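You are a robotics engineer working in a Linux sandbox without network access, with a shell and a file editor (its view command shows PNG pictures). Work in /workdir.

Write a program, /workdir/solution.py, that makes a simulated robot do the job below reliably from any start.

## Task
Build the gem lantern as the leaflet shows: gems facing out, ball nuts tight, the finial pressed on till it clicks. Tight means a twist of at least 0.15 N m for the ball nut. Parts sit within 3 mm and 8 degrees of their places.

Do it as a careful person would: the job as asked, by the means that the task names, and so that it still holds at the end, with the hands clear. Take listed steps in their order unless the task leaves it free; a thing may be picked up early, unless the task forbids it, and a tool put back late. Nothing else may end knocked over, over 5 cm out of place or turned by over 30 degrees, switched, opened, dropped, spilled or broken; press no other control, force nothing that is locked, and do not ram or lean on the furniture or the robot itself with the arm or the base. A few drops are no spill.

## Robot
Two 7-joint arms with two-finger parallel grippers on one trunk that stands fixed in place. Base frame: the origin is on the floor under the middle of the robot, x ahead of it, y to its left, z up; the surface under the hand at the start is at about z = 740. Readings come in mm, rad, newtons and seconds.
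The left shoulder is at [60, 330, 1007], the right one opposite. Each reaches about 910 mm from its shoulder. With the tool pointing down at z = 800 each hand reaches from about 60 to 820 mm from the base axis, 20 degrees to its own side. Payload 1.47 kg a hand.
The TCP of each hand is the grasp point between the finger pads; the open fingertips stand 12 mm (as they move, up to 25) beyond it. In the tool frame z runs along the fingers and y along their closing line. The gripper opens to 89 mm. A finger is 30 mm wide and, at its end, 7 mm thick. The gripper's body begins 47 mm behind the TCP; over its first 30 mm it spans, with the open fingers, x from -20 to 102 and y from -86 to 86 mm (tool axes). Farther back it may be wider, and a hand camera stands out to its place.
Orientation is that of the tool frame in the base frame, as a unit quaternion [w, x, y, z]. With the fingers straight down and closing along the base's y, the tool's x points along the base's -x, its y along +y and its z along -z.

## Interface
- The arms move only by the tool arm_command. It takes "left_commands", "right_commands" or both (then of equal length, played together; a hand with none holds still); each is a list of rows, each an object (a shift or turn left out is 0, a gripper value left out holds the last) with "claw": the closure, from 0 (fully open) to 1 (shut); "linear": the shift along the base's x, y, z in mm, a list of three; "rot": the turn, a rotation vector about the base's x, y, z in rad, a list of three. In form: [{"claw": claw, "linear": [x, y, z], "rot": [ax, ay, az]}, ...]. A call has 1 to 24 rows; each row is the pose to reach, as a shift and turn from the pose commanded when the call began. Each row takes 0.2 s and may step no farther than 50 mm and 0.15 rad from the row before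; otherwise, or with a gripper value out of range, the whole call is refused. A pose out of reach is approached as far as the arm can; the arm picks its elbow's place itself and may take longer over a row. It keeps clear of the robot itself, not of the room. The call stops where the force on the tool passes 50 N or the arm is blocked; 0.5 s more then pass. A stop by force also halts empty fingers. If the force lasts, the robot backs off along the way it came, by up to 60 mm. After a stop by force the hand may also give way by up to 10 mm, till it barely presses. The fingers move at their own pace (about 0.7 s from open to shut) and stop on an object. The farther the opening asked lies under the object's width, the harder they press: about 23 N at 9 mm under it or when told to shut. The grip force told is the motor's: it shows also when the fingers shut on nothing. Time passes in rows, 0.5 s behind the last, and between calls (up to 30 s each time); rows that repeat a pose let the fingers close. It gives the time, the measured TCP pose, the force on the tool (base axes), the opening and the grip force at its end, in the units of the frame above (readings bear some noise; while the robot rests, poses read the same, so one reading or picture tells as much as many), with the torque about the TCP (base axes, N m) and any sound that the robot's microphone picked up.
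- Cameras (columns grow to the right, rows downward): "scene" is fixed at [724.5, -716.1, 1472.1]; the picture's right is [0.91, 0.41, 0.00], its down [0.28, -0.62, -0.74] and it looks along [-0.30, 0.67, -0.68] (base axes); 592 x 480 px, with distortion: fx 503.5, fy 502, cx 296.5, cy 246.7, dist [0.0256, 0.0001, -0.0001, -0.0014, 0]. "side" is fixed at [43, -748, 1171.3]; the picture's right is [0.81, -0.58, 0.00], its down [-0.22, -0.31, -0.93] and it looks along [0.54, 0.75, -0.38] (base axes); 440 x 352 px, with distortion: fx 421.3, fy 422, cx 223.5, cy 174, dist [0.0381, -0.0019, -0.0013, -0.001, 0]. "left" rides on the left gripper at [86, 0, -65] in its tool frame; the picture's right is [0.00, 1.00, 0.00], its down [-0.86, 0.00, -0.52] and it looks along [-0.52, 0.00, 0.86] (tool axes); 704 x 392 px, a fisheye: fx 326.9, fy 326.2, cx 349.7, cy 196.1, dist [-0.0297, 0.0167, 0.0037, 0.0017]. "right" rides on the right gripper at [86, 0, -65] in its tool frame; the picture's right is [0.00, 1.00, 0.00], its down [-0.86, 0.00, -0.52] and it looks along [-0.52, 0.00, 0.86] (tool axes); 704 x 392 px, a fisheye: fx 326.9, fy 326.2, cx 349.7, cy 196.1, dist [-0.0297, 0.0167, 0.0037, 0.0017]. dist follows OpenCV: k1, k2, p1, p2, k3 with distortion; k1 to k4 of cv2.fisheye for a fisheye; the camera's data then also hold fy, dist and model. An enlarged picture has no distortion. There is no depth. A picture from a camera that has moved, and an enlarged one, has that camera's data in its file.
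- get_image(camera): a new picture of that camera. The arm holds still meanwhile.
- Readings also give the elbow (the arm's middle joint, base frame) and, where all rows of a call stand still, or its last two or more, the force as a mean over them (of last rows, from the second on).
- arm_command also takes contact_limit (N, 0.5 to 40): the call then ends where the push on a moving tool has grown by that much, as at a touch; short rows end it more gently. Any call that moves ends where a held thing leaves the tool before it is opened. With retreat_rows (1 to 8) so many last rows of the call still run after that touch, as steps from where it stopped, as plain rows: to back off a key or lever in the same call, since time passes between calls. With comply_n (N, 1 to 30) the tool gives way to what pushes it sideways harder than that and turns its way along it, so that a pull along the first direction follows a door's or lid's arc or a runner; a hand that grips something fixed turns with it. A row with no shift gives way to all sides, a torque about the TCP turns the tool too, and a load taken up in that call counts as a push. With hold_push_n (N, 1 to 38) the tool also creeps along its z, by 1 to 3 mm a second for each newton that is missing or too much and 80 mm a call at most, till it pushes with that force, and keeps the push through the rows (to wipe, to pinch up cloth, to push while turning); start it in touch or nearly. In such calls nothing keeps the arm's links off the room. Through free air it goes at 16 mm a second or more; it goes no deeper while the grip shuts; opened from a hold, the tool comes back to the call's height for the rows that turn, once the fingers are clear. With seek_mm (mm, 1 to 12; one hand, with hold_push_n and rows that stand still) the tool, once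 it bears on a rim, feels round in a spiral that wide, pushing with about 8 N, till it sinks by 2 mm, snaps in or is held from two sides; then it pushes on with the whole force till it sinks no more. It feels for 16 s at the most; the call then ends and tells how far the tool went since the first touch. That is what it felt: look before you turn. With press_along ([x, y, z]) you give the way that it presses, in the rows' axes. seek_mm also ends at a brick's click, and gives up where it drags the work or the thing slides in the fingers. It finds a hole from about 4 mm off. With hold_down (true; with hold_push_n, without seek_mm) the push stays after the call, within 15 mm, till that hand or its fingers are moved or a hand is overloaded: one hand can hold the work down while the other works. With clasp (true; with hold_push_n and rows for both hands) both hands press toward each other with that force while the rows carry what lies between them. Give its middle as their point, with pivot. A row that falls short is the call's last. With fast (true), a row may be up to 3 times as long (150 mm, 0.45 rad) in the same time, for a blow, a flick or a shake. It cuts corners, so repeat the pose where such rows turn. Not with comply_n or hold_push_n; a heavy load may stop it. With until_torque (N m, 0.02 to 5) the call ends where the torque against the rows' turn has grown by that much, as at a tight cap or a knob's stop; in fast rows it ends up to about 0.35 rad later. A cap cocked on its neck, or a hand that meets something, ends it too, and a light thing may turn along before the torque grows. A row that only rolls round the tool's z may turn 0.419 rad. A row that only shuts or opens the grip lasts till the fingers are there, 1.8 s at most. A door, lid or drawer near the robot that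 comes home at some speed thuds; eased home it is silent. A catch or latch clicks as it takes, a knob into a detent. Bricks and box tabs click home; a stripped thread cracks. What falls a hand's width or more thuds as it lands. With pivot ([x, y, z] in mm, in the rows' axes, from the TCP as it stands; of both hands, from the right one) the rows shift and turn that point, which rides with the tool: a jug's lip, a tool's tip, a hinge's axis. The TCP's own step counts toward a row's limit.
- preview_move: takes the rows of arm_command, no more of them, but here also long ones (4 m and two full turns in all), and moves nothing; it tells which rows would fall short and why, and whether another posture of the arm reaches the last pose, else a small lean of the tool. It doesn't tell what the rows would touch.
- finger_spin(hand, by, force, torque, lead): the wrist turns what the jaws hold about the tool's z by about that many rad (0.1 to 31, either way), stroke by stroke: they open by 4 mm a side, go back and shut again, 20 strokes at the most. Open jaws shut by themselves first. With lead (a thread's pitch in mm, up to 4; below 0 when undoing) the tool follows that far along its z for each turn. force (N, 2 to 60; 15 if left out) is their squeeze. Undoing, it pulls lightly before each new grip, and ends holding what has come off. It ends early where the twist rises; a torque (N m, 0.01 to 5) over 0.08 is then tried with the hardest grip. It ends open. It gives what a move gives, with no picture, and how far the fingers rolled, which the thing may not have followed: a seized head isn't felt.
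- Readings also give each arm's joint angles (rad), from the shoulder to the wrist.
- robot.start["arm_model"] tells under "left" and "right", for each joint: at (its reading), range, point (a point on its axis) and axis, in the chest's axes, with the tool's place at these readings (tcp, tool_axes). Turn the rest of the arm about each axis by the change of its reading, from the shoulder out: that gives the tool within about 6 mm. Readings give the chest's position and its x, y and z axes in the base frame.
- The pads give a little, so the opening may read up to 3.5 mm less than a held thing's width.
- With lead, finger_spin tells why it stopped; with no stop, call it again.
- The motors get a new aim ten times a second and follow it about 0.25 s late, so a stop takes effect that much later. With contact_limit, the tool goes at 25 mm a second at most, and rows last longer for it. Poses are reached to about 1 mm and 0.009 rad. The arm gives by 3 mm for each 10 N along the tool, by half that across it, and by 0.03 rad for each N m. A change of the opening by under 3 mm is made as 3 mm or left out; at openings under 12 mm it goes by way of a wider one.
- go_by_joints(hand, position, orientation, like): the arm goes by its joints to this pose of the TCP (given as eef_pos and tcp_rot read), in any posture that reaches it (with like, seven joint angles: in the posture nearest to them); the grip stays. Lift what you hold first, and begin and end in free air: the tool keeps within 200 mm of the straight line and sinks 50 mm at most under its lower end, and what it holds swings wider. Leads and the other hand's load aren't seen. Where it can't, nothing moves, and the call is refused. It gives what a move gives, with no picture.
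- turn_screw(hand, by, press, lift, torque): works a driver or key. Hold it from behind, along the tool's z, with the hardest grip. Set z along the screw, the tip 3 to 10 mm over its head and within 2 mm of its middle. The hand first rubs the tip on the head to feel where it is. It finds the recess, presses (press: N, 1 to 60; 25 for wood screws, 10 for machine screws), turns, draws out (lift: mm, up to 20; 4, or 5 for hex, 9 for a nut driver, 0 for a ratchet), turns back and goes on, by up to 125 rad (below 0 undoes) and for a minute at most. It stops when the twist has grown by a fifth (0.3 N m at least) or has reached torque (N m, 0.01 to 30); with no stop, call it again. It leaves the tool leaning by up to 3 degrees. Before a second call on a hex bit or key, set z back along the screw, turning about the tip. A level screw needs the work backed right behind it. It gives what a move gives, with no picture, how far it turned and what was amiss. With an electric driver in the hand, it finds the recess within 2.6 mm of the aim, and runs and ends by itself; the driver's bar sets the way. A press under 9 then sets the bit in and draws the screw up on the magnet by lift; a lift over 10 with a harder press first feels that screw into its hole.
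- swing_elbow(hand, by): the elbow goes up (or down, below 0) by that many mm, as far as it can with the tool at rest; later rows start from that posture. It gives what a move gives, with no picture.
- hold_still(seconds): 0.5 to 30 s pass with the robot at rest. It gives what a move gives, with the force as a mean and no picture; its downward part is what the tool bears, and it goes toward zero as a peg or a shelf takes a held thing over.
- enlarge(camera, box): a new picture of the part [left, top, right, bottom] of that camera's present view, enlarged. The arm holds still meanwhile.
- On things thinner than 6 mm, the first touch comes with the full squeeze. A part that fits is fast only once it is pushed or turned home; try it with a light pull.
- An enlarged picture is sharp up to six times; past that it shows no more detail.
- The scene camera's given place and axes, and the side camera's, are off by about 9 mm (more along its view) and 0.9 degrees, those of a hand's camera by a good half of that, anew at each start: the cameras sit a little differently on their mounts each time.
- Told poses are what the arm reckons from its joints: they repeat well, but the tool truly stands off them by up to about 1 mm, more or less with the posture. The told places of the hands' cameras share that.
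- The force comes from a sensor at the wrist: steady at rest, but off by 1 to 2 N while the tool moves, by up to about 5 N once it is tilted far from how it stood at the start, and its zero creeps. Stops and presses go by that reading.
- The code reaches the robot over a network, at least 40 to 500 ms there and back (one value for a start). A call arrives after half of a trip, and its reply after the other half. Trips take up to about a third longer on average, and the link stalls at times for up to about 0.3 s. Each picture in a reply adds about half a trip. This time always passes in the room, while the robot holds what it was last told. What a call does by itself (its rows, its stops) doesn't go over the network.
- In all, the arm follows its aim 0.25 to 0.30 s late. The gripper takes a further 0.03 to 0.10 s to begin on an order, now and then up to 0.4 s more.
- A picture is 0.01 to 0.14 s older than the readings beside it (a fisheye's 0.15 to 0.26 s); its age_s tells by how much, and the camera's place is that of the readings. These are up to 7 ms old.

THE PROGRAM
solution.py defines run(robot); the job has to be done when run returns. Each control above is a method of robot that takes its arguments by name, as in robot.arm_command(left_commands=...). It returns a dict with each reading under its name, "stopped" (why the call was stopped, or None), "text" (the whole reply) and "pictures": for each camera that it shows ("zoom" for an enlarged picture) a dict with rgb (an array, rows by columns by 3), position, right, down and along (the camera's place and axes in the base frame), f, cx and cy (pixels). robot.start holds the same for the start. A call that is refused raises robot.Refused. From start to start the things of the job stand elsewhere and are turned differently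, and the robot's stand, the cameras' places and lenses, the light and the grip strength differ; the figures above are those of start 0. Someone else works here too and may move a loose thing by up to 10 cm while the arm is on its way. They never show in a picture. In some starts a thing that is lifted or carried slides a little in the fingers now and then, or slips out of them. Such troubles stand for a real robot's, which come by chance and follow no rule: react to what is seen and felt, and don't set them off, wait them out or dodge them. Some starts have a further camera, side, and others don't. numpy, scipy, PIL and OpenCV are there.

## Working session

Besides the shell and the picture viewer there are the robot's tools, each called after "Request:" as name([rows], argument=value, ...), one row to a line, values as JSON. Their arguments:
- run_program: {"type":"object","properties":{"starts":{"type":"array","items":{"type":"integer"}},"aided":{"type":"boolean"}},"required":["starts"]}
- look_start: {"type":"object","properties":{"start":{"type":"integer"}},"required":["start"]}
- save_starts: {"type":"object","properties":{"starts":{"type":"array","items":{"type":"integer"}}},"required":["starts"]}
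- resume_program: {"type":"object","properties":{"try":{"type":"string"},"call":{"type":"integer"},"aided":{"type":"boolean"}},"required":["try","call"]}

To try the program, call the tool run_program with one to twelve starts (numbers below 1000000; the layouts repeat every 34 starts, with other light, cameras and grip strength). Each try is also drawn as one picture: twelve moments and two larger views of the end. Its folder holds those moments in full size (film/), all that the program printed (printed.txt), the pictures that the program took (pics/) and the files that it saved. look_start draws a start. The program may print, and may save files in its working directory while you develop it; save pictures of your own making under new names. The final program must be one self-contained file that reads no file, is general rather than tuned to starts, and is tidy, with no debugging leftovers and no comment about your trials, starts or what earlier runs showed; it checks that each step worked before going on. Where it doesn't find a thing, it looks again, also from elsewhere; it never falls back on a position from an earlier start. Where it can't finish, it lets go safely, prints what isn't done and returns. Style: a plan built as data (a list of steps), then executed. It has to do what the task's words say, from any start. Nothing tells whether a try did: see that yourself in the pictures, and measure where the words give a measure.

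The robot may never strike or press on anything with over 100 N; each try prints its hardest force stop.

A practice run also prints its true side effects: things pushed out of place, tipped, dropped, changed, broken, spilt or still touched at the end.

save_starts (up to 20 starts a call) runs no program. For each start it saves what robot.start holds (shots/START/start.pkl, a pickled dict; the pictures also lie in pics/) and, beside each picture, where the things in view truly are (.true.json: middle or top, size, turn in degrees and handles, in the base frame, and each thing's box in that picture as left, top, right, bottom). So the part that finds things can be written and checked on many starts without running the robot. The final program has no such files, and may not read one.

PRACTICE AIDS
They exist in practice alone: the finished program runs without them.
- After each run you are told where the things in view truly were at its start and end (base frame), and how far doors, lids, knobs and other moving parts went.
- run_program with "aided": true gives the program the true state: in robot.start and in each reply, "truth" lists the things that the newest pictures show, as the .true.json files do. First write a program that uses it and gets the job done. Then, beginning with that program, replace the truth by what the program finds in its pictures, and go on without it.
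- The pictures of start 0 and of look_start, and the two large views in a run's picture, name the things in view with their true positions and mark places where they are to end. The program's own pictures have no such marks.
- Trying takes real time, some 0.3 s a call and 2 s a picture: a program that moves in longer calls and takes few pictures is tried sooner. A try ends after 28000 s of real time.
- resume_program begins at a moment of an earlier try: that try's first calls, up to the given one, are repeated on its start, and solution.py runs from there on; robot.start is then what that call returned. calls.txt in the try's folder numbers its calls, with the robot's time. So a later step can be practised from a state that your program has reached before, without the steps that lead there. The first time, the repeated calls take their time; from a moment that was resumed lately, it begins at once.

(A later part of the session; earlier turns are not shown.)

Request:
run_program(starts=[8])

```text
start 8: the program ran to its end; ended at 42 s after 36 calls; force stops 0; side effects: none; picture: runs/004_start8/film.png
truly, at the start (base frame, mm): lantern base middle [626.0, 157.0, 804.0], turned 71.0 degrees; grooved post middle [397.0, 465.0, 802.0], turned -85.0 degrees; gem pane middle [392.0, 338.0, 793.0], turned -97.0 degrees; grooved post middle [449.0, 469.0, 802.0], turned -85.0 degrees; gem pane middle [440.0, 332.0, 793.0], turned -97.0 degrees; grooved post middle [500.0, 474.0, 802.0], turned -85.0 degrees; gem pane middle [535.0, 321.0, 793.0], turned -97.0 degrees; grooved post middle [552.0, 478.0, 802.0], turned -85.0 degrees; gem pane middle [488.0, 327.0, 793.0], turned -97.0 degrees; votive holder middle [655.0, -106.0, 756.0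], turned -143.0 degrees; votive candle middle [755.0, -269.0, 779.0], turned -6.0 degrees; lantern top middle [466.0, 127.0, 749.0], turned -2.0 degrees; lantern dome middle [730.0, -199.0, 762.0], turned -8.0 degrees; ball nut middle [736.0, -77.0, 752.0], turned -3.0 degrees; ball nut middle [594.0, -253.0, 752.0], turned -27.0 degrees; ball nut middle [460.0, -177.0, 752.0], turned 154.0 degrees
truly, at the end (base frame, mm): lantern base middle [626.0, 157.0, 804.0], turned 71.0 degrees; grooved post middle [397.0, 465.0, 802.0], turned -85.0 degrees; gem pane middle [392.0, 338.0, 793.0], turned -97.0 degrees; grooved post middle [449.0, 469.0, 802.0], turned -85.0 degrees; gem pane middle [440.0, 332.0, 793.0], turned -97.0 degrees; grooved post middle [500.0, 474.0, 802.0], turned -85.0 degrees; gem pane middle [535.0, 321.0, 793.0], turned -97.0 degrees; grooved post middle [552.0, 478.0, 802.0], turned -85.0 degrees; gem pane middle [488.0, 327.0, 793.0], turned -97.0 degrees; votive holder middle [655.0, -106.0, 756.0], turned -143.0 degrees; votive candle middle [755.0, -269.0, 779.0], turned -6.0 degrees; lantern top middle [466.0, 127.0, 749.0], turned -2.0 degrees; lantern dome middle [730.0, -199.0, 762.0], turned -8.0 degrees; ball nut middle [736.0, -77.0, 752.0], turned -3.0 degrees; ball nut middle [594.0, -253.0, 752.0], turned -27.0 degrees; ball nut middle [460.0, -177.0, 752.0], turned 154.0 degrees
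/workdir/runs/004_start8 ['.link', 'solution.py', 'printed.txt', 'pics']
t: 4.5
left_eef_pos: [560.2, 157.8, 921.0]
left_tcp_rot: [0.0, 0.0, 1.0, 0.0]
left_ft_force: [0.1, 0.2, 0.1]
left_torque: [-0.03, 0.02, 0.0]
left_gripper_width: 88.9
left_grasp_force: 0.1
left_joint angles: [1.183, 0.387, -0.962, 1.868, 0.36, 1.073, -3.061]
left_elbow: [151.9, 218.0, 1267.0]
right_eef_pos: [449.8, -249.7, 1049.7]
right_tcp_rot: [0.0, 0.0, 1.0, 0.0]
right_ft_force: [-0.2, 0.2, -0.1]
right_torque: [-0.02, -0.03, 0.0]
right_gripper_width: 88.9
right_grasp_force: 0.2
right_joint angles: [0.358, -0.279, -0.134, 2.087, -0.038, 1.33, -2.902]
right_elbow: [33.9, -347.0, 1302.8]
left joints allow a turn about the tool's z of: [0.0, -6.283]
chest position: [0.2, 0.1, 1007.0]
chest axes: [[1.0, 0.0, 0.0], [0.0, 1.0, 0.0], [0.0, 0.0, 1.0]]
{'position': array([474.2, 157.6, 984.9]), 'right': array([ 4.e-04,  1.e+00, -0.e+00]), 'down': array([ 8.562e-01, -3.000e-04,  5.166e-01]), 'along': array([ 5.166e-01, -2.000e-04, -8.562e-01]), 'f': 965.5, 'cx': 355.3, 'cy': 296.9, 'age_s': 0.233, 'rgb': (704, 704, 3)}
{'position': array([613.3, 156.1, 963.3]), 'right': array([5.e-04, 1.e+00, 2.e-04]), 'down': array([ 8.561e-01, -5.000e-04,  5.167e-01]), 'along': array([ 5.167e-01, -1.000e-04, -8.561e-01]), 'f': 636.7, 'cx': 348.9, 'cy': 605.0, 'age_s': 0.212, 'rgb': (704, 704, 3)}
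16.9000141620636 26.9
24.22175097465515 41.7
```

```bash
cd /workdir; cat > mont.py <<'E'
#!/usr/bin/env python3
import cv2,sys,numpy as np,os
# usage: mont.py out cols cell files...
out,cols,cell=sys.argv[1],int(sys.argv[2]),int(sys.argv[3]); ims=[]
for f in sys.argv[4:]:
    im=cv2.imread(f); s=cell/max(im.shape[:2]); im=cv2.resize(im,None,fx=s,fy=s,interpolation=cv2.INTER_AREA if s<1 else cv2.INTER_CUBIC)
    cv2.putText(im,os.path.basename(f)[:-4],(4,16),0,0.55,(0,255,255),1); ims.append(im)
rows=[]
for i in range(0,len(ims),cols):
    r=ims[i:i+cols]; H=max(m.shape[0] for m in r); row=np.zeros((H,cols*cell,3),np.uint8)
    for j,m in enumerate(r): row[:m.shape[0],j*cell:j*cell+m.shape[1]]=m[:,:cell]
    rows.append(row)
cv2.imwrite(out,np.vstack(rows))
E
chmod +x mont.py; cd runs/004_start8/pics; ls *.png | tr '\n' ' '; ../../../mont.py /workdir/tmp/a.png 3 600 $(ls *.png | sed -n 5,13p);  ../../../mont.py /workdir/tmp/b.png 4 500 $(ls *.png | sed -n 14,30p)
```

```text
000_left.png 000_right.png 000_scene.png 000_side.png 003_left.png 004_zoom.png 007_left.png 008_zoom.png 009_zoom.png 010_zoom.png 011_zoom.png 012_zoom.png 015_left.png 016_zoom.png 017_zoom.png 020_left.png 021_zoom.png 022_zoom.png 026_left.png 027_zoom.png 031_zoom.png 033_zoom.png 036_zoom.png 038_zoom.png 040_zoom.png 043_right.png 
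```

View /workdir/tmp/a.png

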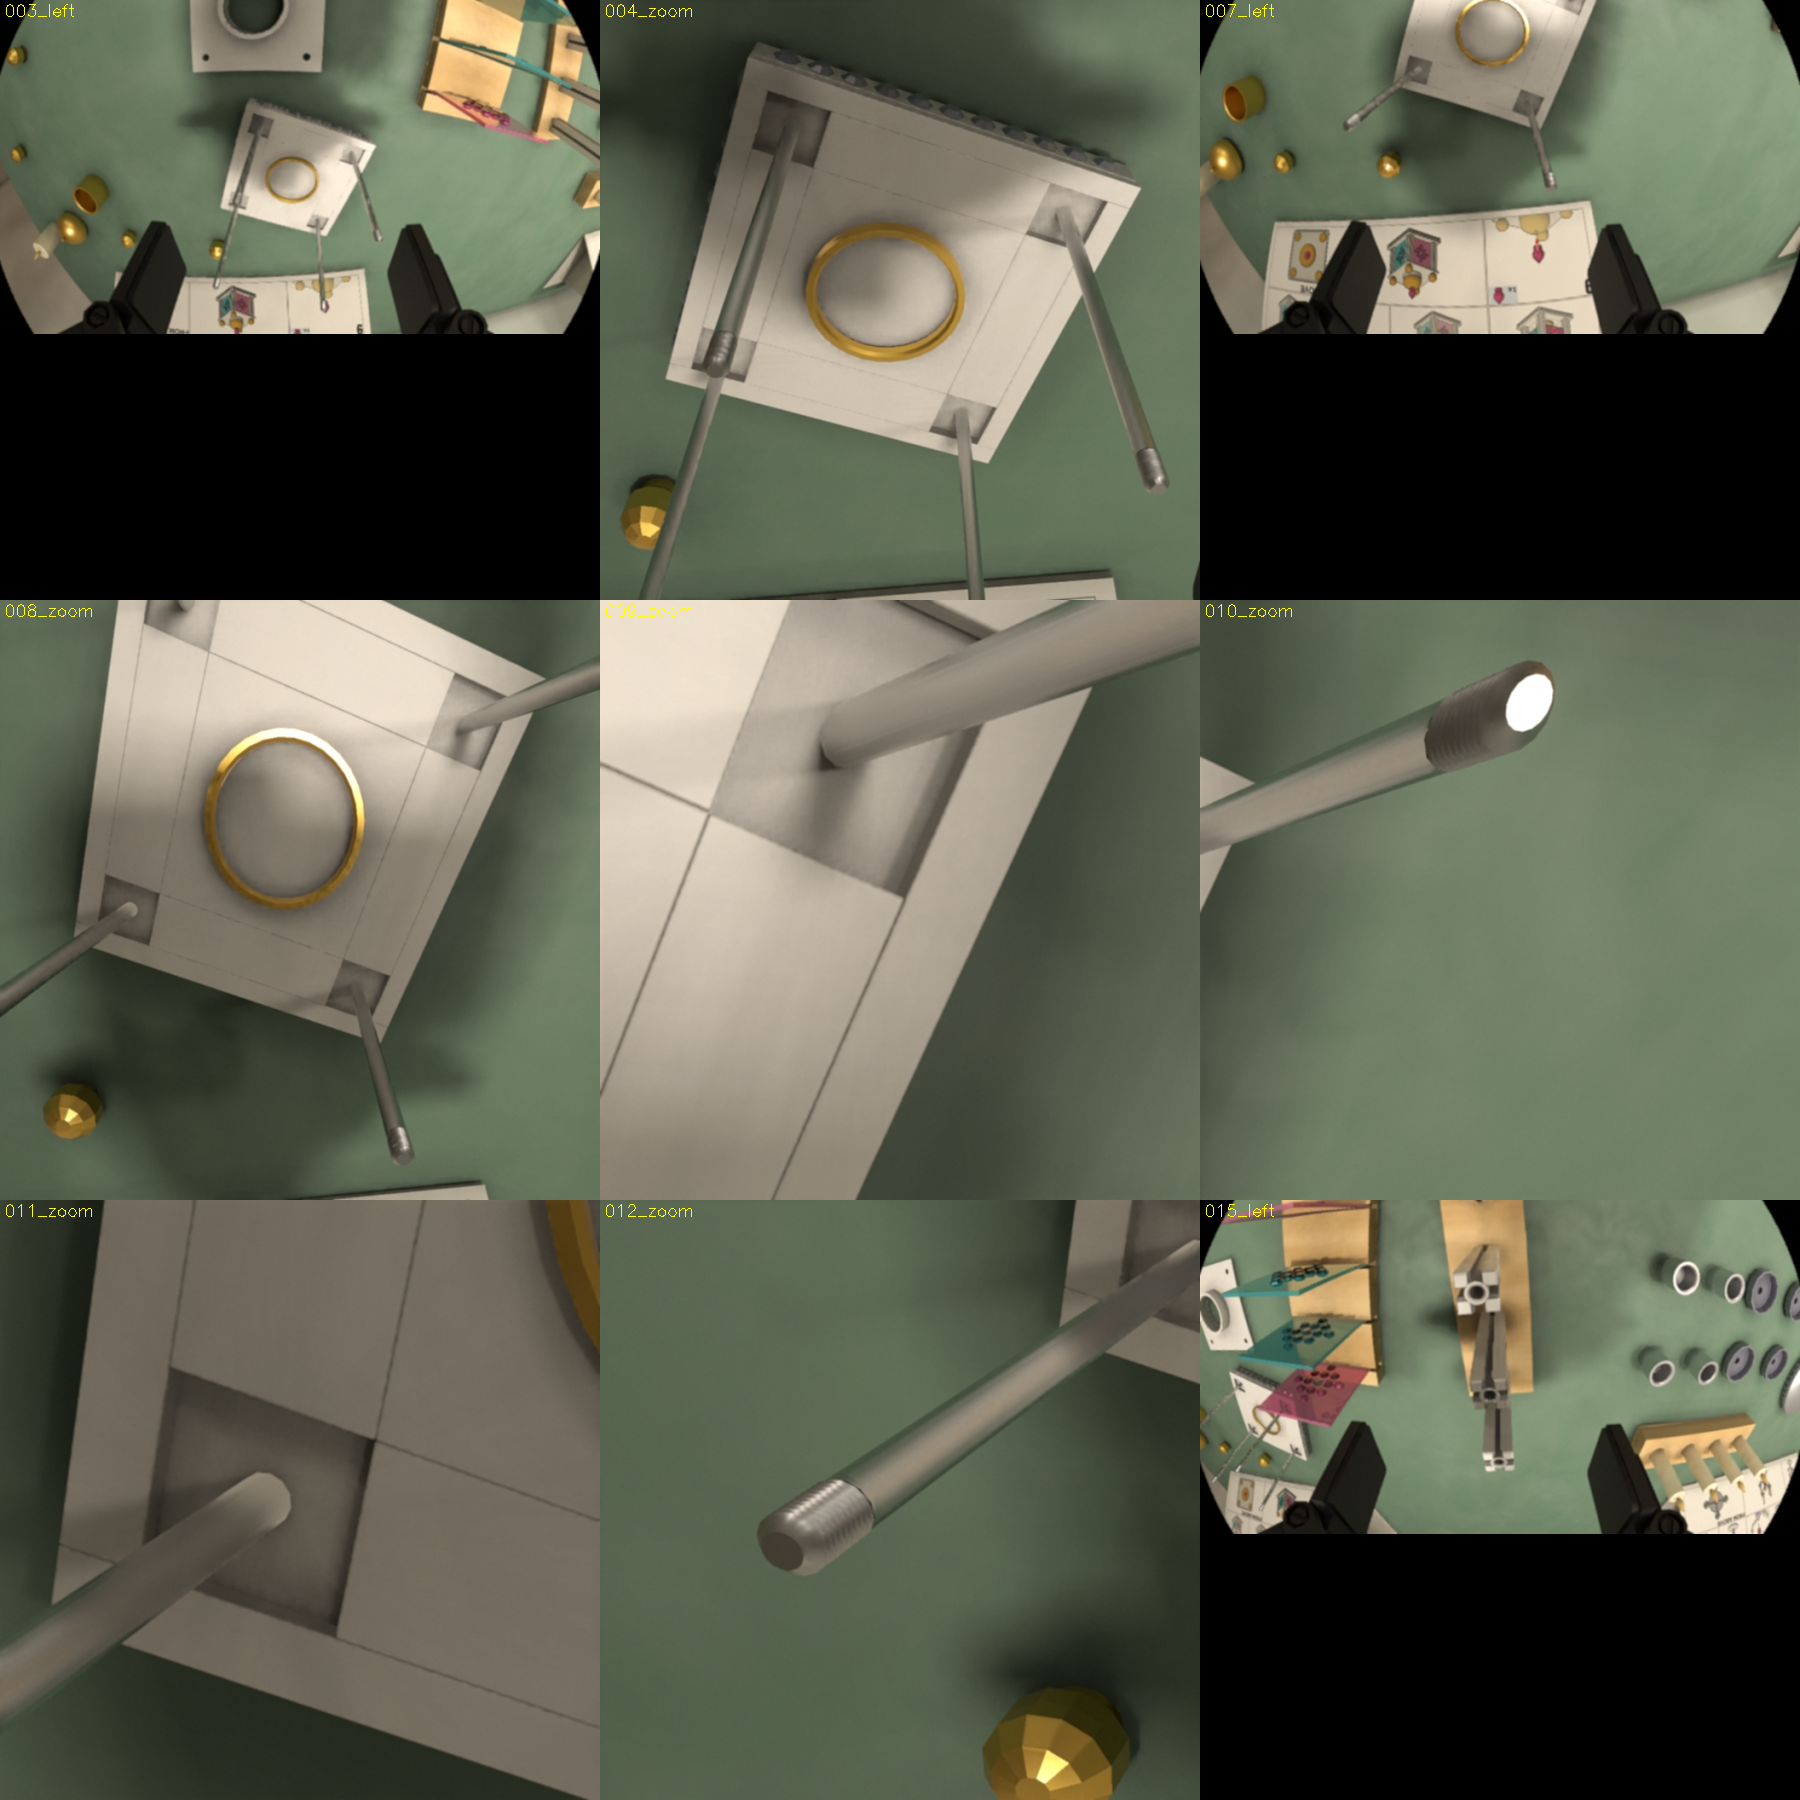

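View /workdir/tmp/b.png

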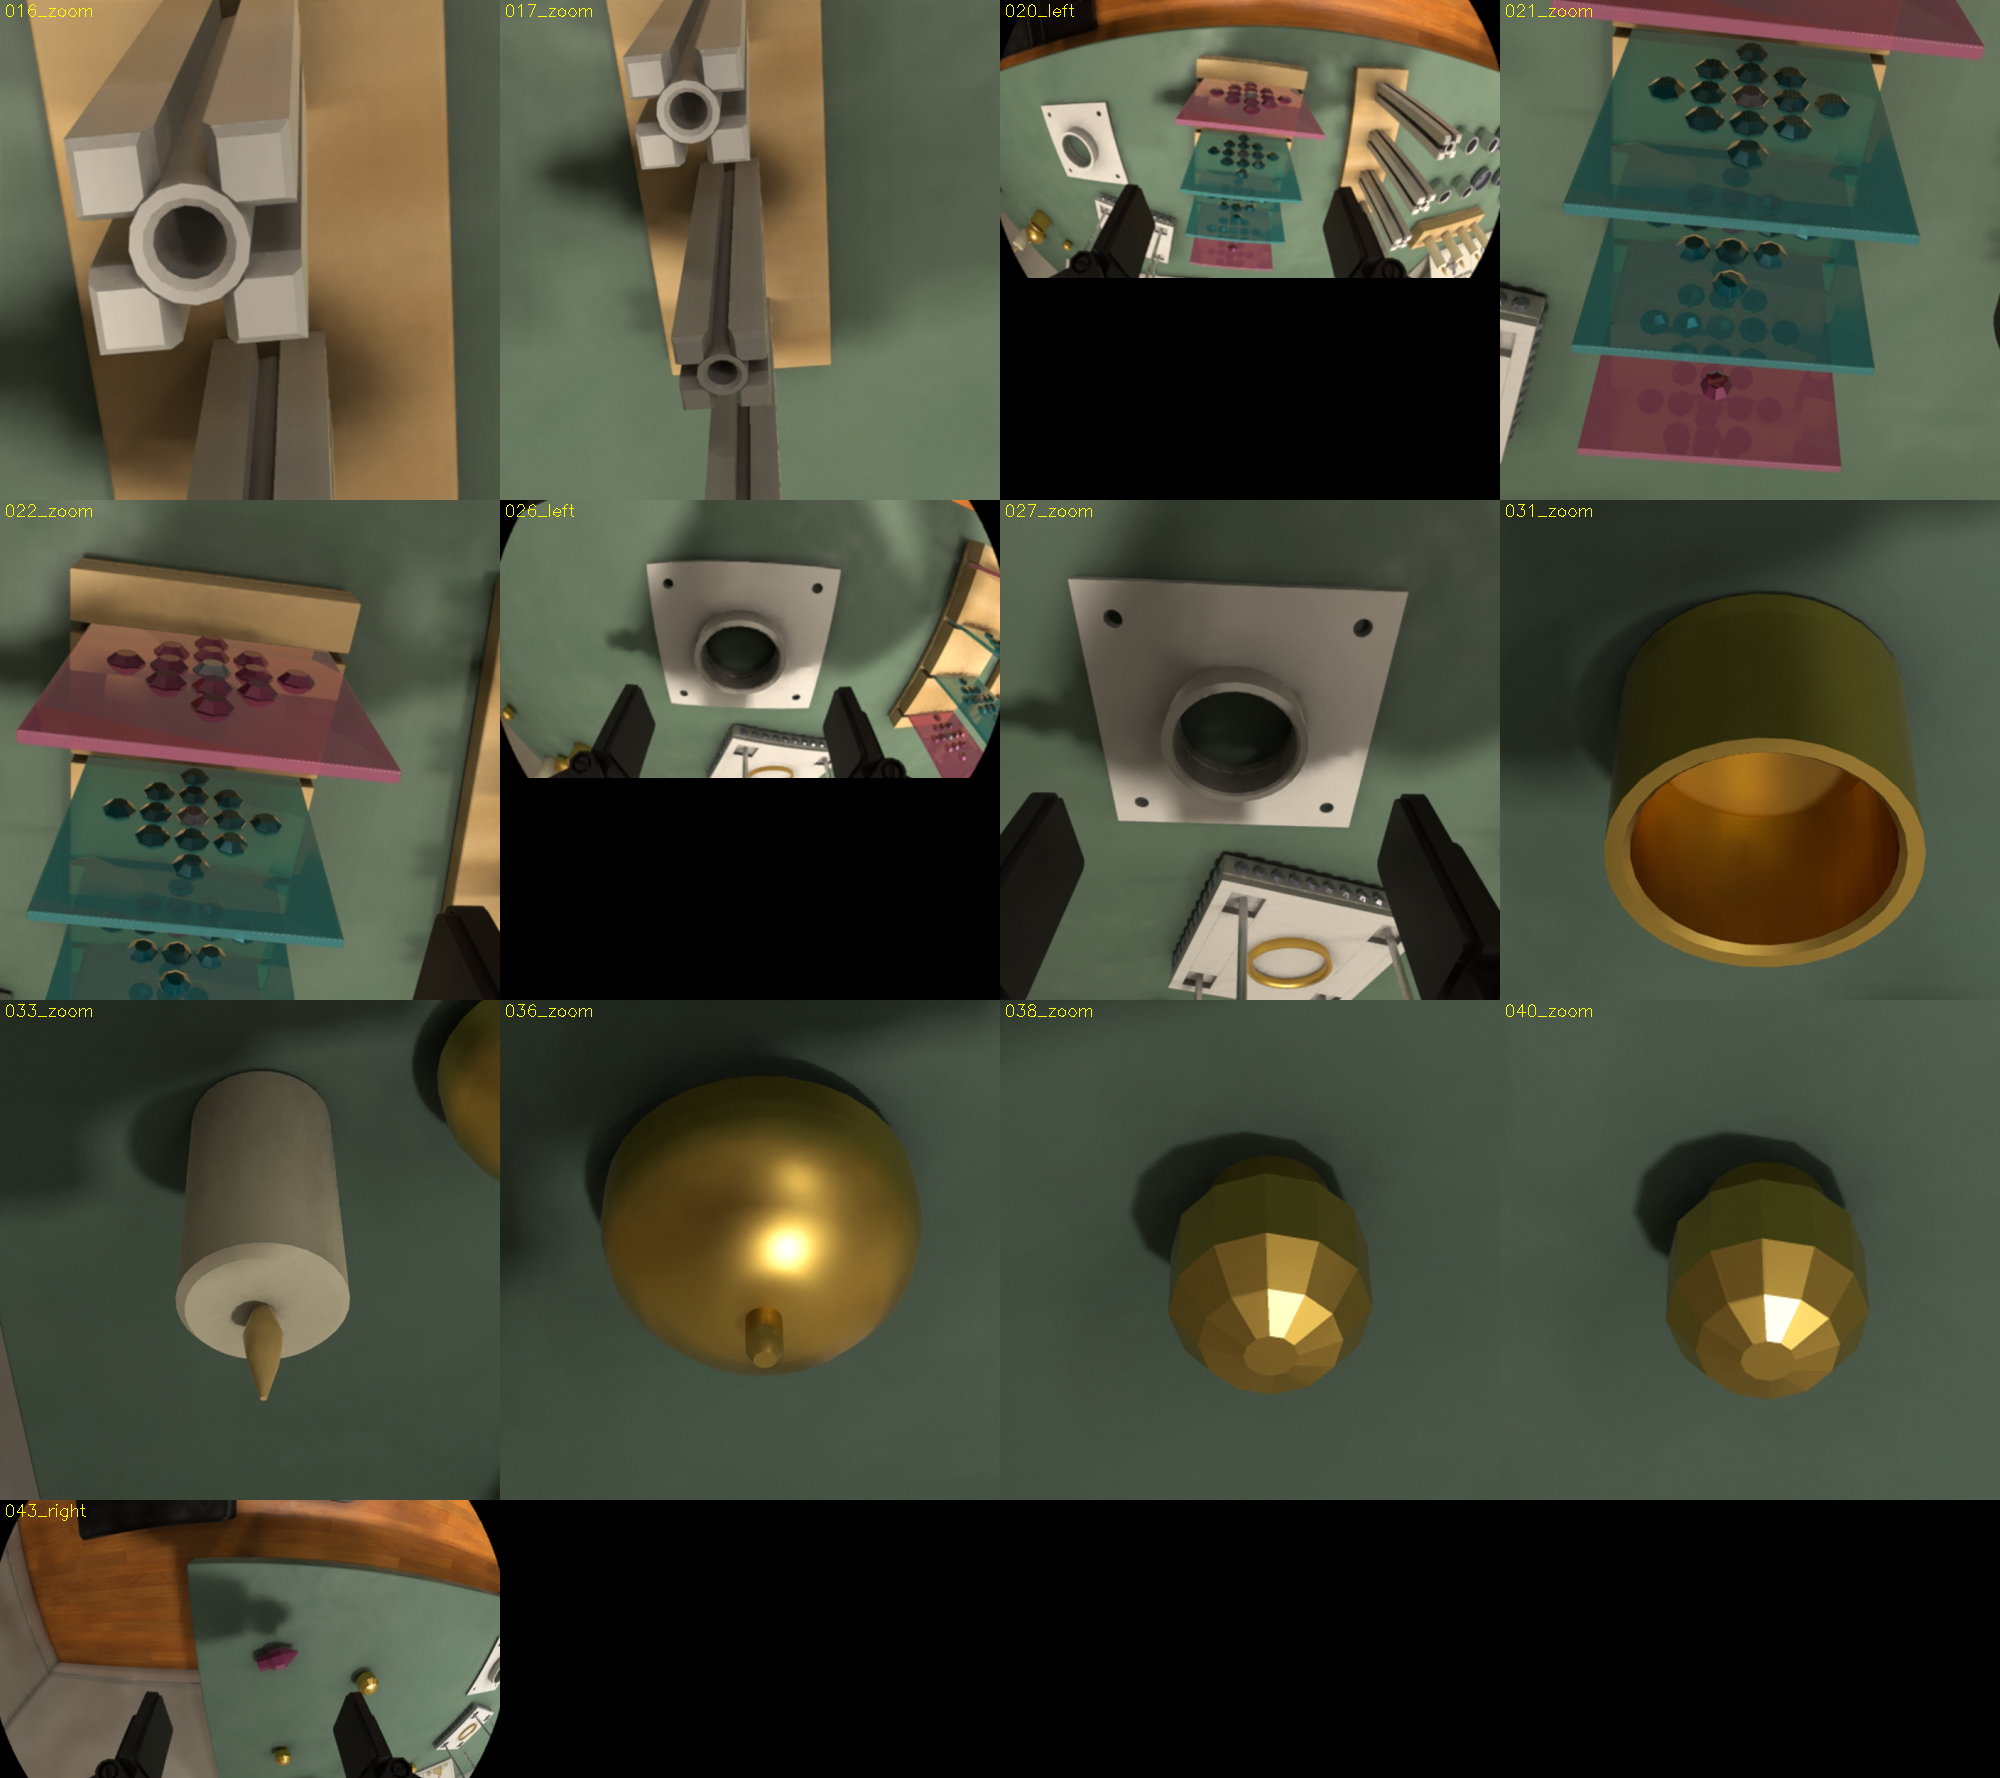

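```bash
cd /workdir
cat > tr.py <<'E'
import json,pickle,numpy as np
def load(s):
    st=pickle.load(open(f'/workdir/shots/{s}/start.pkl','rb'))
    th={}
    for c in st['pictures']:
        d=json.load(open(f'/workdir/shots/{s}/pics/000_{c}.true.json'))
        for t in d['things']: th[(t['name'],tuple(t['centre']))]=t
    return st,[th[k] for k in sorted(th)]
E
python3 - <<'E'
from tr import *
import matplotlib; matplotlib.use('Agg')
E
python3 - <<'E'
from tr import *
L=np.array([60,330]);R=np.array([60,-330])
for s in range(34):
    st,th=load(s)
    g=lambda n:[t for t in th if t['name']==n]
    b=g('lantern base')[0]; c=np.array(b['centre'][:2])
    rods=[c+62*np.array([np.cos(a),np.sin(a)]) for a in np.radians(b['yaw']+45+90*np.arange(4))]
    dl=lambda p:int(np.linalg.norm(np.array(p[:2])-L)); dr=lambda p:int(np.linalg.norm(np.array(p[:2])-R))
    print(s,'base',c,int(b['yaw']%90),'L',max(map(dl,rods)),'R',max(map(dr,rods)),'| posts',max(dl(t['centre']) for t in g('grooved post')),'panes',max(dl(t['centre']) for t in g('gem pane')),{int(t['yaw']) for t in g('gem pane')},'|',' '.join(f"{t['name'].split()[1][:3]}:{dl(t['centre'])}/{dr(t['centre'])}" for t in th if t['name'].split()[1] in('nut','dome','top','candle','holder')), len(th),{t['foot_top_z'][0] for t in g('lantern base')})
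E
```

```text
0 base [682.  92.] 66 L 713 R 812 | posts 570 panes 531 {-88} | nut:878/527 nut:833/526 nut:908/809 dom:765/375 top:542/532 can:943/720 hol:737/666 16 {740.0}
1 base [625. 169.] 4 L 644 R 815 | posts 657 panes 643 {-90} | nut:639/490 nut:826/573 nut:868/757 dom:586/421 top:455/565 can:671/724 hol:624/621 16 {740.0}
2 base [677.  54.] 28 L 737 R 774 | posts 641 panes 653 {-102} | nut:625/418 nut:757/464 nut:567/616 dom:813/617 top:543/463 can:763/628 hol:788/535 16 {740.0}
3 base [623. 103.] 85 L 662 R 772 | posts 534 panes 647 {-92} | nut:722/337 nut:679/443 nut:767/603 dom:875/725 top:614/520 can:518/586 hol:563/387 16 {740.0}
4 base [641.  72.] 9 L 696 R 765 | posts 658 panes 544 {-92} | nut:757/490 nut:819/631 nut:790/654 dom:853/590 top:601/496 can:645/397 hol:779/751 16 {740.0}
5 base [422.  86.] 1 L 497 R 613 | posts 597 panes 514 {-88} | nut:615/361 nut:698/405 nut:671/580 dom:749/318 top:535/465 can:756/535 hol:645/655 16 {740.0}
6 base [566.  73.] 85 L 625 R 708 | posts 638 panes 616 {-77} | nut:794/672 nut:818/729 nut:1003/719 dom:809/589 top:642/490 can:737/739 hol:697/825 16 {740.0}
7 base [294.  76.] 14 L 405 R 530 | posts 378 panes 409 {-97} | nut:466/581 nut:514/621 nut:753/625 dom:661/277 top:554/376 can:746/417 hol:699/492 16 {740.0}
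8 base [626. 157.] 71 L 638 R 806 | posts 513 panes 475 {-97} | nut:645/428 nut:790/539 nut:789/721 dom:853/682 top:453/611 can:917/697 hol:737/635 16 {740.0}
9 base [484.  98.] 61 L 529 R 657 | posts 629 panes 624 {-91} | nut:570/383 nut:755/780 nut:788/750 dom:735/416 top:650/465 can:687/650 hol:638/687 16 {740.0}
10 base [587.  54.] 74 L 647 R 713 | posts 561 panes 551 {-102} | nut:701/316 nut:767/518 nut:742/678 dom:753/397 top:633/443 can:731/751 hol:484/488 16 {740.0}
11 base [657. 104.] 10 L 698 R 796 | posts 552 panes 641 {-99} | nut:719/327 nut:591/407 nut:647/405 dom:719/539 top:543/550 can:713/669 hol:789/622 16 {740.0}
12 base [464. 149.] 32 L 503 R 682 | posts 500 panes 601 {-89} | nut:737/401 nut:690/522 nut:646/736 dom:821/692 top:581/454 can:634/624 hol:597/663 16 {740.0}
13 base [493.  51.] 44 L 568 R 623 | posts 501 panes 500 {-106} | nut:839/408 nut:789/420 nut:611/521 dom:914/601 top:625/363 can:745/486 hol:664/577 16 {740.0}
14 base [502. 159.] 1 L 531 R 721 | posts 588 panes 533 {-93} | nut:710/374 nut:764/415 nut:833/537 dom:771/534 top:579/519 can:696/454 hol:436/475 16 {740.0}
15 base [693. 141.] 80 L 710 R 850 | posts 590 panes 633 {-83} | nut:651/664 nut:853/681 nut:877/807 dom:644/377 top:585/534 can:780/539 hol:488/676 16 {740.0}
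16 base [506. 114.] 68 L 543 R 687 | posts 539 panes 551 {-88} | nut:420/502 nut:628/602 nut:615/755 dom:684/388 top:583/468 can:838/659 hol:767/576 16 {740.0}
17 base [445.  54.] 18 L 535 R 603 | posts 520 panes 479 {-115} | nut:712/405 nut:820/530 nut:757/563 dom:548/700 top:562/387 can:667/664 hol:637/747 16 {740.0}
18 base [478. 119.] 67 L 516 R 670 | posts 675 panes 613 {-102} | nut:656/665 nut:857/634 nut:709/806 dom:682/412 top:537/451 can:599/360 hol:633/715 16 {740.0}
19 base [584. 161.] 12 L 610 R 778 | posts 529 panes 577 {-84} | nut:744/528 nut:715/626 nut:829/681 dom:953/746 top:605/541 can:569/385 hol:412/613 16 {740.0}
20 base [666.  94.] 21 L 712 R 793 | posts 640 panes 475 {-61} | nut:701/340 nut:741/592 nut:839/582 dom:808/679 top:526/508 can:673/619 hol:664/446 16 {740.0}
21 base [558. 149.] 3 L 587 R 752 | posts 668 panes 618 {-70} | nut:446/608 nut:639/463 nut:902/670 dom:861/795 top:598/534 can:696/818 hol:771/738 16 {740.0}
22 base [628. -45.] 86 L 740 R 695 | posts 625 panes 787 {-83} | nut:812/454 nut:934/550 nut:821/675 dom:968/674 top:751/506 can:610/484 hol:535/586 16 {740.0}
23 base [645.   0.] 18 L 733 R 724 | posts 686 panes 628 {-109} | nut:825/456 nut:842/646 nut:1089/786 dom:862/564 top:713/449 can:915/657 hol:761/632 16 {740.0}
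24 base [639.  18.] 13 L 719 R 731 | posts 652 panes 587 {-88} | nut:850/432 nut:671/522 nut:840/557 dom:896/519 top:731/451 can:536/501 hol:804/660 16 {740.0}
25 base [559. 123.] 87 L 596 R 735 | posts 695 panes 623 {-120} | nut:488/499 nut:714/670 nut:794/733 dom:725/395 top:629/557 can:888/666 hol:659/777 16 {740.0}
26 base [499.  -8.] 54 L 600 R 600 | posts 612 panes 623 {-86} | nut:713/563 nut:914/606 nut:1022/706 dom:799/451 top:667/425 can:848/588 hol:892/662 16 {740.0}
27 base [575.  42.] 88 L 649 R 696 | posts 477 panes 694 {-96} | nut:713/430 nut:685/556 nut:751/570 dom:766/639 top:626/451 can:703/378 hol:419/607 16 {740.0}
28 base [466. 141.] 36 L 507 R 675 | posts 607 panes 629 {-89} | nut:794/513 nut:600/752 nut:754/637 dom:712/435 top:599/455 can:681/765 hol:720/676 16 {740.0}
29 base [715. 142.] 55 L 737 R 863 | posts 620 panes 650 {-102} | nut:634/412 nut:698/461 nut:771/517 dom:538/620 top:673/576 can:776/781 hol:920/780 16 {740.0}
30 base [705. 150.] 49 L 728 R 856 | posts 693 panes 691 {-90} | nut:897/710 nut:857/809 nut:854/845 dom:709/654 top:607/537 can:693/711 hol:759/541 16 {740.0}
31 base [501.  42.] 18 L 588 R 634 | posts 648 panes 677 {-79} | nut:772/525 nut:832/717 nut:999/731 dom:761/643 top:644/488 can:876/677 hol:808/749 16 {740.0}
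32 base [660.  39.] 35 L 726 R 751 | posts 620 panes 601 {-101} | nut:672/435 nut:919/679 nut:878/747 dom:1013/798 top:763/561 can:854/532 hol:589/547 16 {740.0}
33 base [530.  38.] 26 L 613 R 649 | posts 595 panes 621 {-96} | nut:789/641 nut:824/700 nut:990/745 dom:727/490 top:733/755 can:839/583 hol:833/437 16 {740.0}Traceback (most recent call last):
  File "<stdin>", line 2, in <module>
ModuleNotFoundError: No module named 'matplotlib'
```

```bash
cd /workdir; python3 - <<'E'
import cv2,numpy as np
ims=[]
for s in range(12,34):
    im=cv2.imread(f'shots/{s}/pics/000_scene.png'); im=cv2.resize(im,(400,324),interpolation=cv2.INTER_AREA)
    cv2.putText(im,str(s),(10,30),0,1,(0,255,255),2); ims.append(im)
while len(ims)<25: ims.append(np.zeros_like(ims[0]))
cv2.imwrite('tmp/a.png',np.vstack([np.hstack(ims[i*5:i*5+5]) for i in range(5)]))
from tr import *
for t in load(22)[1]: print(t['name'],t['centre'],t['yaw'])
E
cat > src/devlib.py <<'E'
import numpy as np, cv2, time, pickle, os
from scipy.spatial.transform import Rotation as Rot

def qR(q): return Rot.from_quat([q[1],q[2],q[3],q[0]]).as_matrix()
DOWN=np.array([[-1.,0,0],[0,1,0],[0,0,-1]])
def Rz(a): return Rot.from_rotvec([0,0,np.radians(a)]).as_matrix()
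def Ry(a): return Rot.from_rotvec([0,np.radians(a),0]).as_matrix()
def down(yaw=0,pitch=0): return Rz(yaw)@Ry(pitch)@DOWN
class Dev:
    def __init__(s,robot,yaw=None):
        s.r=robot; s.st=dict(robot.start); s.log=[]; s.yaw=yaw or {'left':0.,'right':0.}
    def upd(s,r):
        s.st.update({k:v for k,v in r.items() if k!='pictures'}); return r
    def pose(s,h): return np.array(s.st[h+'_eef_pos']),qR(s.st[h+'_tcp_rot'])
    def ang(s,h):
        R=s.pose(h)[1]; y=np.degrees(np.arctan2(-R[0,1],R[1,1])); y=s.yaw[h]+(y-s.yaw[h]+180)%360-180
        M=Rz(-y)@R@DOWN.T
        return y,np.degrees(np.arctan2(M[0,2],M[0,0]))
    def move(s,h,p=None,yaw=None,pitch=None,claw=None,step=40,**kw):
        for _ in range(6):
            p0,R0=s.pose(h); y0,t0=s.ang(h)
            d=np.zeros(3) if p is None else np.array(p,float)-p0
            dy=0 if yaw is None else yaw-y0; dt=0 if pitch is None else pitch-t0
            n=int(max(1,np.ceil(np.linalg.norm(d)/step),np.ceil(np.hypot(dy,dt)/8)))
            m=min(n,20)
            rows=[{"linear":(d*f).tolist(),"rot":Rot.from_matrix(down(y0+dy*f,t0+dt*f)@down(y0,t0).T).as_rotvec().tolist()} for f in (np.arange(m)+1)/n]
            if claw is not None:
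                for r in rows: r["claw"]=claw
            r=s.upd(s.r.arm_command(**{h+"_commands":rows},**kw))
            s.yaw[h]=y0+dy*m/n; s.yaw[h]=s.ang(h)[0]
            if r["stopped"]: print("STOP",r["stopped"])
            if n<=20 or r["stopped"]: break
        if p is not None and not kw and np.linalg.norm(s.pose(h)[0]-p)>3: print('short',h,p,s.pose(h)[0],s.ang(h),r['text'].split('\n')[-4:])
        return r
    def grip(s,h,c):
        return s.upd(s.r.arm_command(**{h+"_commands":[{"claw":c}]}))
    def rec(s,tag,h,p):
        s.log.append(dict(tag=tag,hand=h,pic=p,st={k:v for k,v in s.st.items() if k not in('pictures','arm_model','text')})); return p
    def pic(s,c,tag=''): return s.rec(tag,c,s.r.get_image(camera=c)["pictures"][c])
    def zoom(s,c,box,tag=''): return s.rec(tag,c,s.r.enlarge(camera=c,box=[float(b) for b in box])["pictures"]["zoom"])
    def save(s): pickle.dump(s.log,open('log.pkl','wb'))
    def campose(s,h):
        p,R=s.pose(h)
        a=np.array([-0.517,0,0.856]); rt=np.array([0,1.,0]); dn=np.cross(a,rt)
        return p+R@np.array([86,0,-65.]), R@np.array([rt,dn,a]).T
    def pix(s,h,X):
        c,Rc=s.campose(h); v=Rc.T@(np.array(X)-c)
        th=np.arctan2(np.hypot(v[0],v[1]),v[2]); k=[-0.0297,0.0167,0.0037,0.0017]
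        td=th*(1+k[0]*th**2+k[1]*th**4+k[2]*th**6+k[3]*th**8)
        return np.array([349.7,196.1])+326.9*td*v[:2]/max(np.hypot(v[0],v[1]),1e-9)
    def zoomat(s,h,X,half,tag=''):
        u=s.pix(h,X); c,_=s.campose(h); r=327*half/np.linalg.norm(np.array(X)-c)
        return s.zoom(h,[max(0,u[0]-r),max(0,u[1]-r),min(704,u[0]+r),min(392,u[1]+r)],tag)
    def lookat(s,h,X,dist,yaw=0,pitch=0,up=0):
        R=down(yaw,pitch); t=np.radians(31.1-up); a=R@np.array([-np.sin(t),0,np.cos(t)])
        return s.move(h,np.array(X)-a*dist-R@np.array([86,0,-65.]),yaw,pitch)
    def show(s,h,tag=''):
        print(tag,s.st['t'],s.st[h+'_eef_pos'],np.round(s.ang(h),1),'F',s.st[h+'_ft_force'],'T',s.st[h+'_torque'],'w',s.st[h+'_gripper_width'],s.st[h+'_grasp_force'])
E
cat > src/e2.py <<'E'
def run(robot):
    d=Dev(robot)
    d.move('right',[300,-450,1050])
    B=[626,157,760]
    for w in (0,0.5,1.0,0):
        d.grip('left',w); d.pic('left','fing'); d.zoom('left',[90,150,610,392],'fing'); d.show('left')
    for yaw,pitch,dist,up in ((30,0,260,8),(90,0,260,8),(150,0,260,8),(180,0,330,5),(180,-20,260,5),(180,15,280,5),(210,0,260,8),(270,0,260,8),(310,0,260,8)):
        d.lookat('left',B,dist,yaw,pitch,up); d.zoomat('left',[626,157,775],105,'base'); d.show('left'); print(d.st['left_joint angles'])
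    T=[466,127,745]
    for yaw,pitch,dist,up in ((270,0,240,8),(180,0,240,8),(90,0,240,8)):
        d.lookat('left',T,dist,yaw,pitch,up); d.zoomat('left',T,85,'top')
    P=[449,469,830]
    d.move('left',[449,469,980],90,0)
    for yaw,pitch,dist,up in ((90,0,170,10),(180,0,170,25),(270,0,170,10)):
        d.lookat('left',P,dist,yaw,pitch,up); d.zoomat('left',[449,469,810],55,'post'); d.zoomat('left',[449,469,852],20,'posttop'); d.pic('left','postrack')
    for yaw in (270,180,90):
        d.lookat('left',[464,330,793],260,yaw,0,5); d.zoomat('left',[464,330,793],130,'panes')
    d.move('left',[350,330,1000],90,0)
    for c,b in(('scene',[0,0,330,270]),('side',[0,0,300,240])): d.zoom(c,b,'hand')
    d.move('left',[300,500,1050],90,0)
    d.move('right',[450,-250,1000],-180,0)
    T=[466,127,745]
    for yaw,pitch,dist,up in ((-300,0,240,8),(-240,0,240,8),(-180,0,240,8),(-180,-20,240,8),(-120,0,240,8),(-60,0,240,8)):
        d.lookat('right',T,dist,yaw,pitch,up); d.zoomat('right',T,85,'top')
    for w in (0,0.5,1.0,0):
        d.grip('right',w); d.zoom('right',[90,150,610,392],'fing')
    d.move('right',[450,-200,950],-60,0)
    for name,X,hh,yaws in (('nut',[460,-177,752],20,(-30,-150,-270)),('finial',[412,-365,750],35,(-20,-110,-200,-290)),('holder',[655,-106,756],36,(-60,)),('dome',[730,-199,762],40,(-30,)),('candle',[755,-269,779],55,(-30,))):
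        for yaw in yaws:
            d.lookat('right',X,190,yaw,0,10); d.zoomat('right',X,hh,name)
        d.lookat('right',X,200,-20,-25,0); d.zoomat('right',X,hh,name)
    d.save()
E
cat src/devlib.py src/e2.py > solution.py
```

```text
ball nut [514.0, -344.0, 752.0] 64.0
ball nut [601.0, -432.0, 752.0] -96.0
ball nut [715.0, -166.0, 752.0] 176.0
gem pane [688.0, 153.0, 793.0] -83.0
gem pane [736.0, 159.0, 793.0] -83.0
gem pane [784.0, 165.0, 793.0] -83.0
gem pane [831.0, 172.0, 793.0] -83.0
grooved post [540.0, 362.0, 802.0] -110.0
grooved post [588.0, 344.0, 802.0] -110.0
grooved post [637.0, 326.0, 802.0] -110.0
grooved post [685.0, 308.0, 802.0] -110.0
lantern base [628.0, -45.0, 804.0] 176.0
lantern dome [733.0, -367.0, 762.0] -16.0
lantern top [557.0, -234.0, 749.0] -4.0
votive candle [489.0, -105.0, 779.0] -163.0
votive holder [512.0, 43.0, 756.0] 16.0
```

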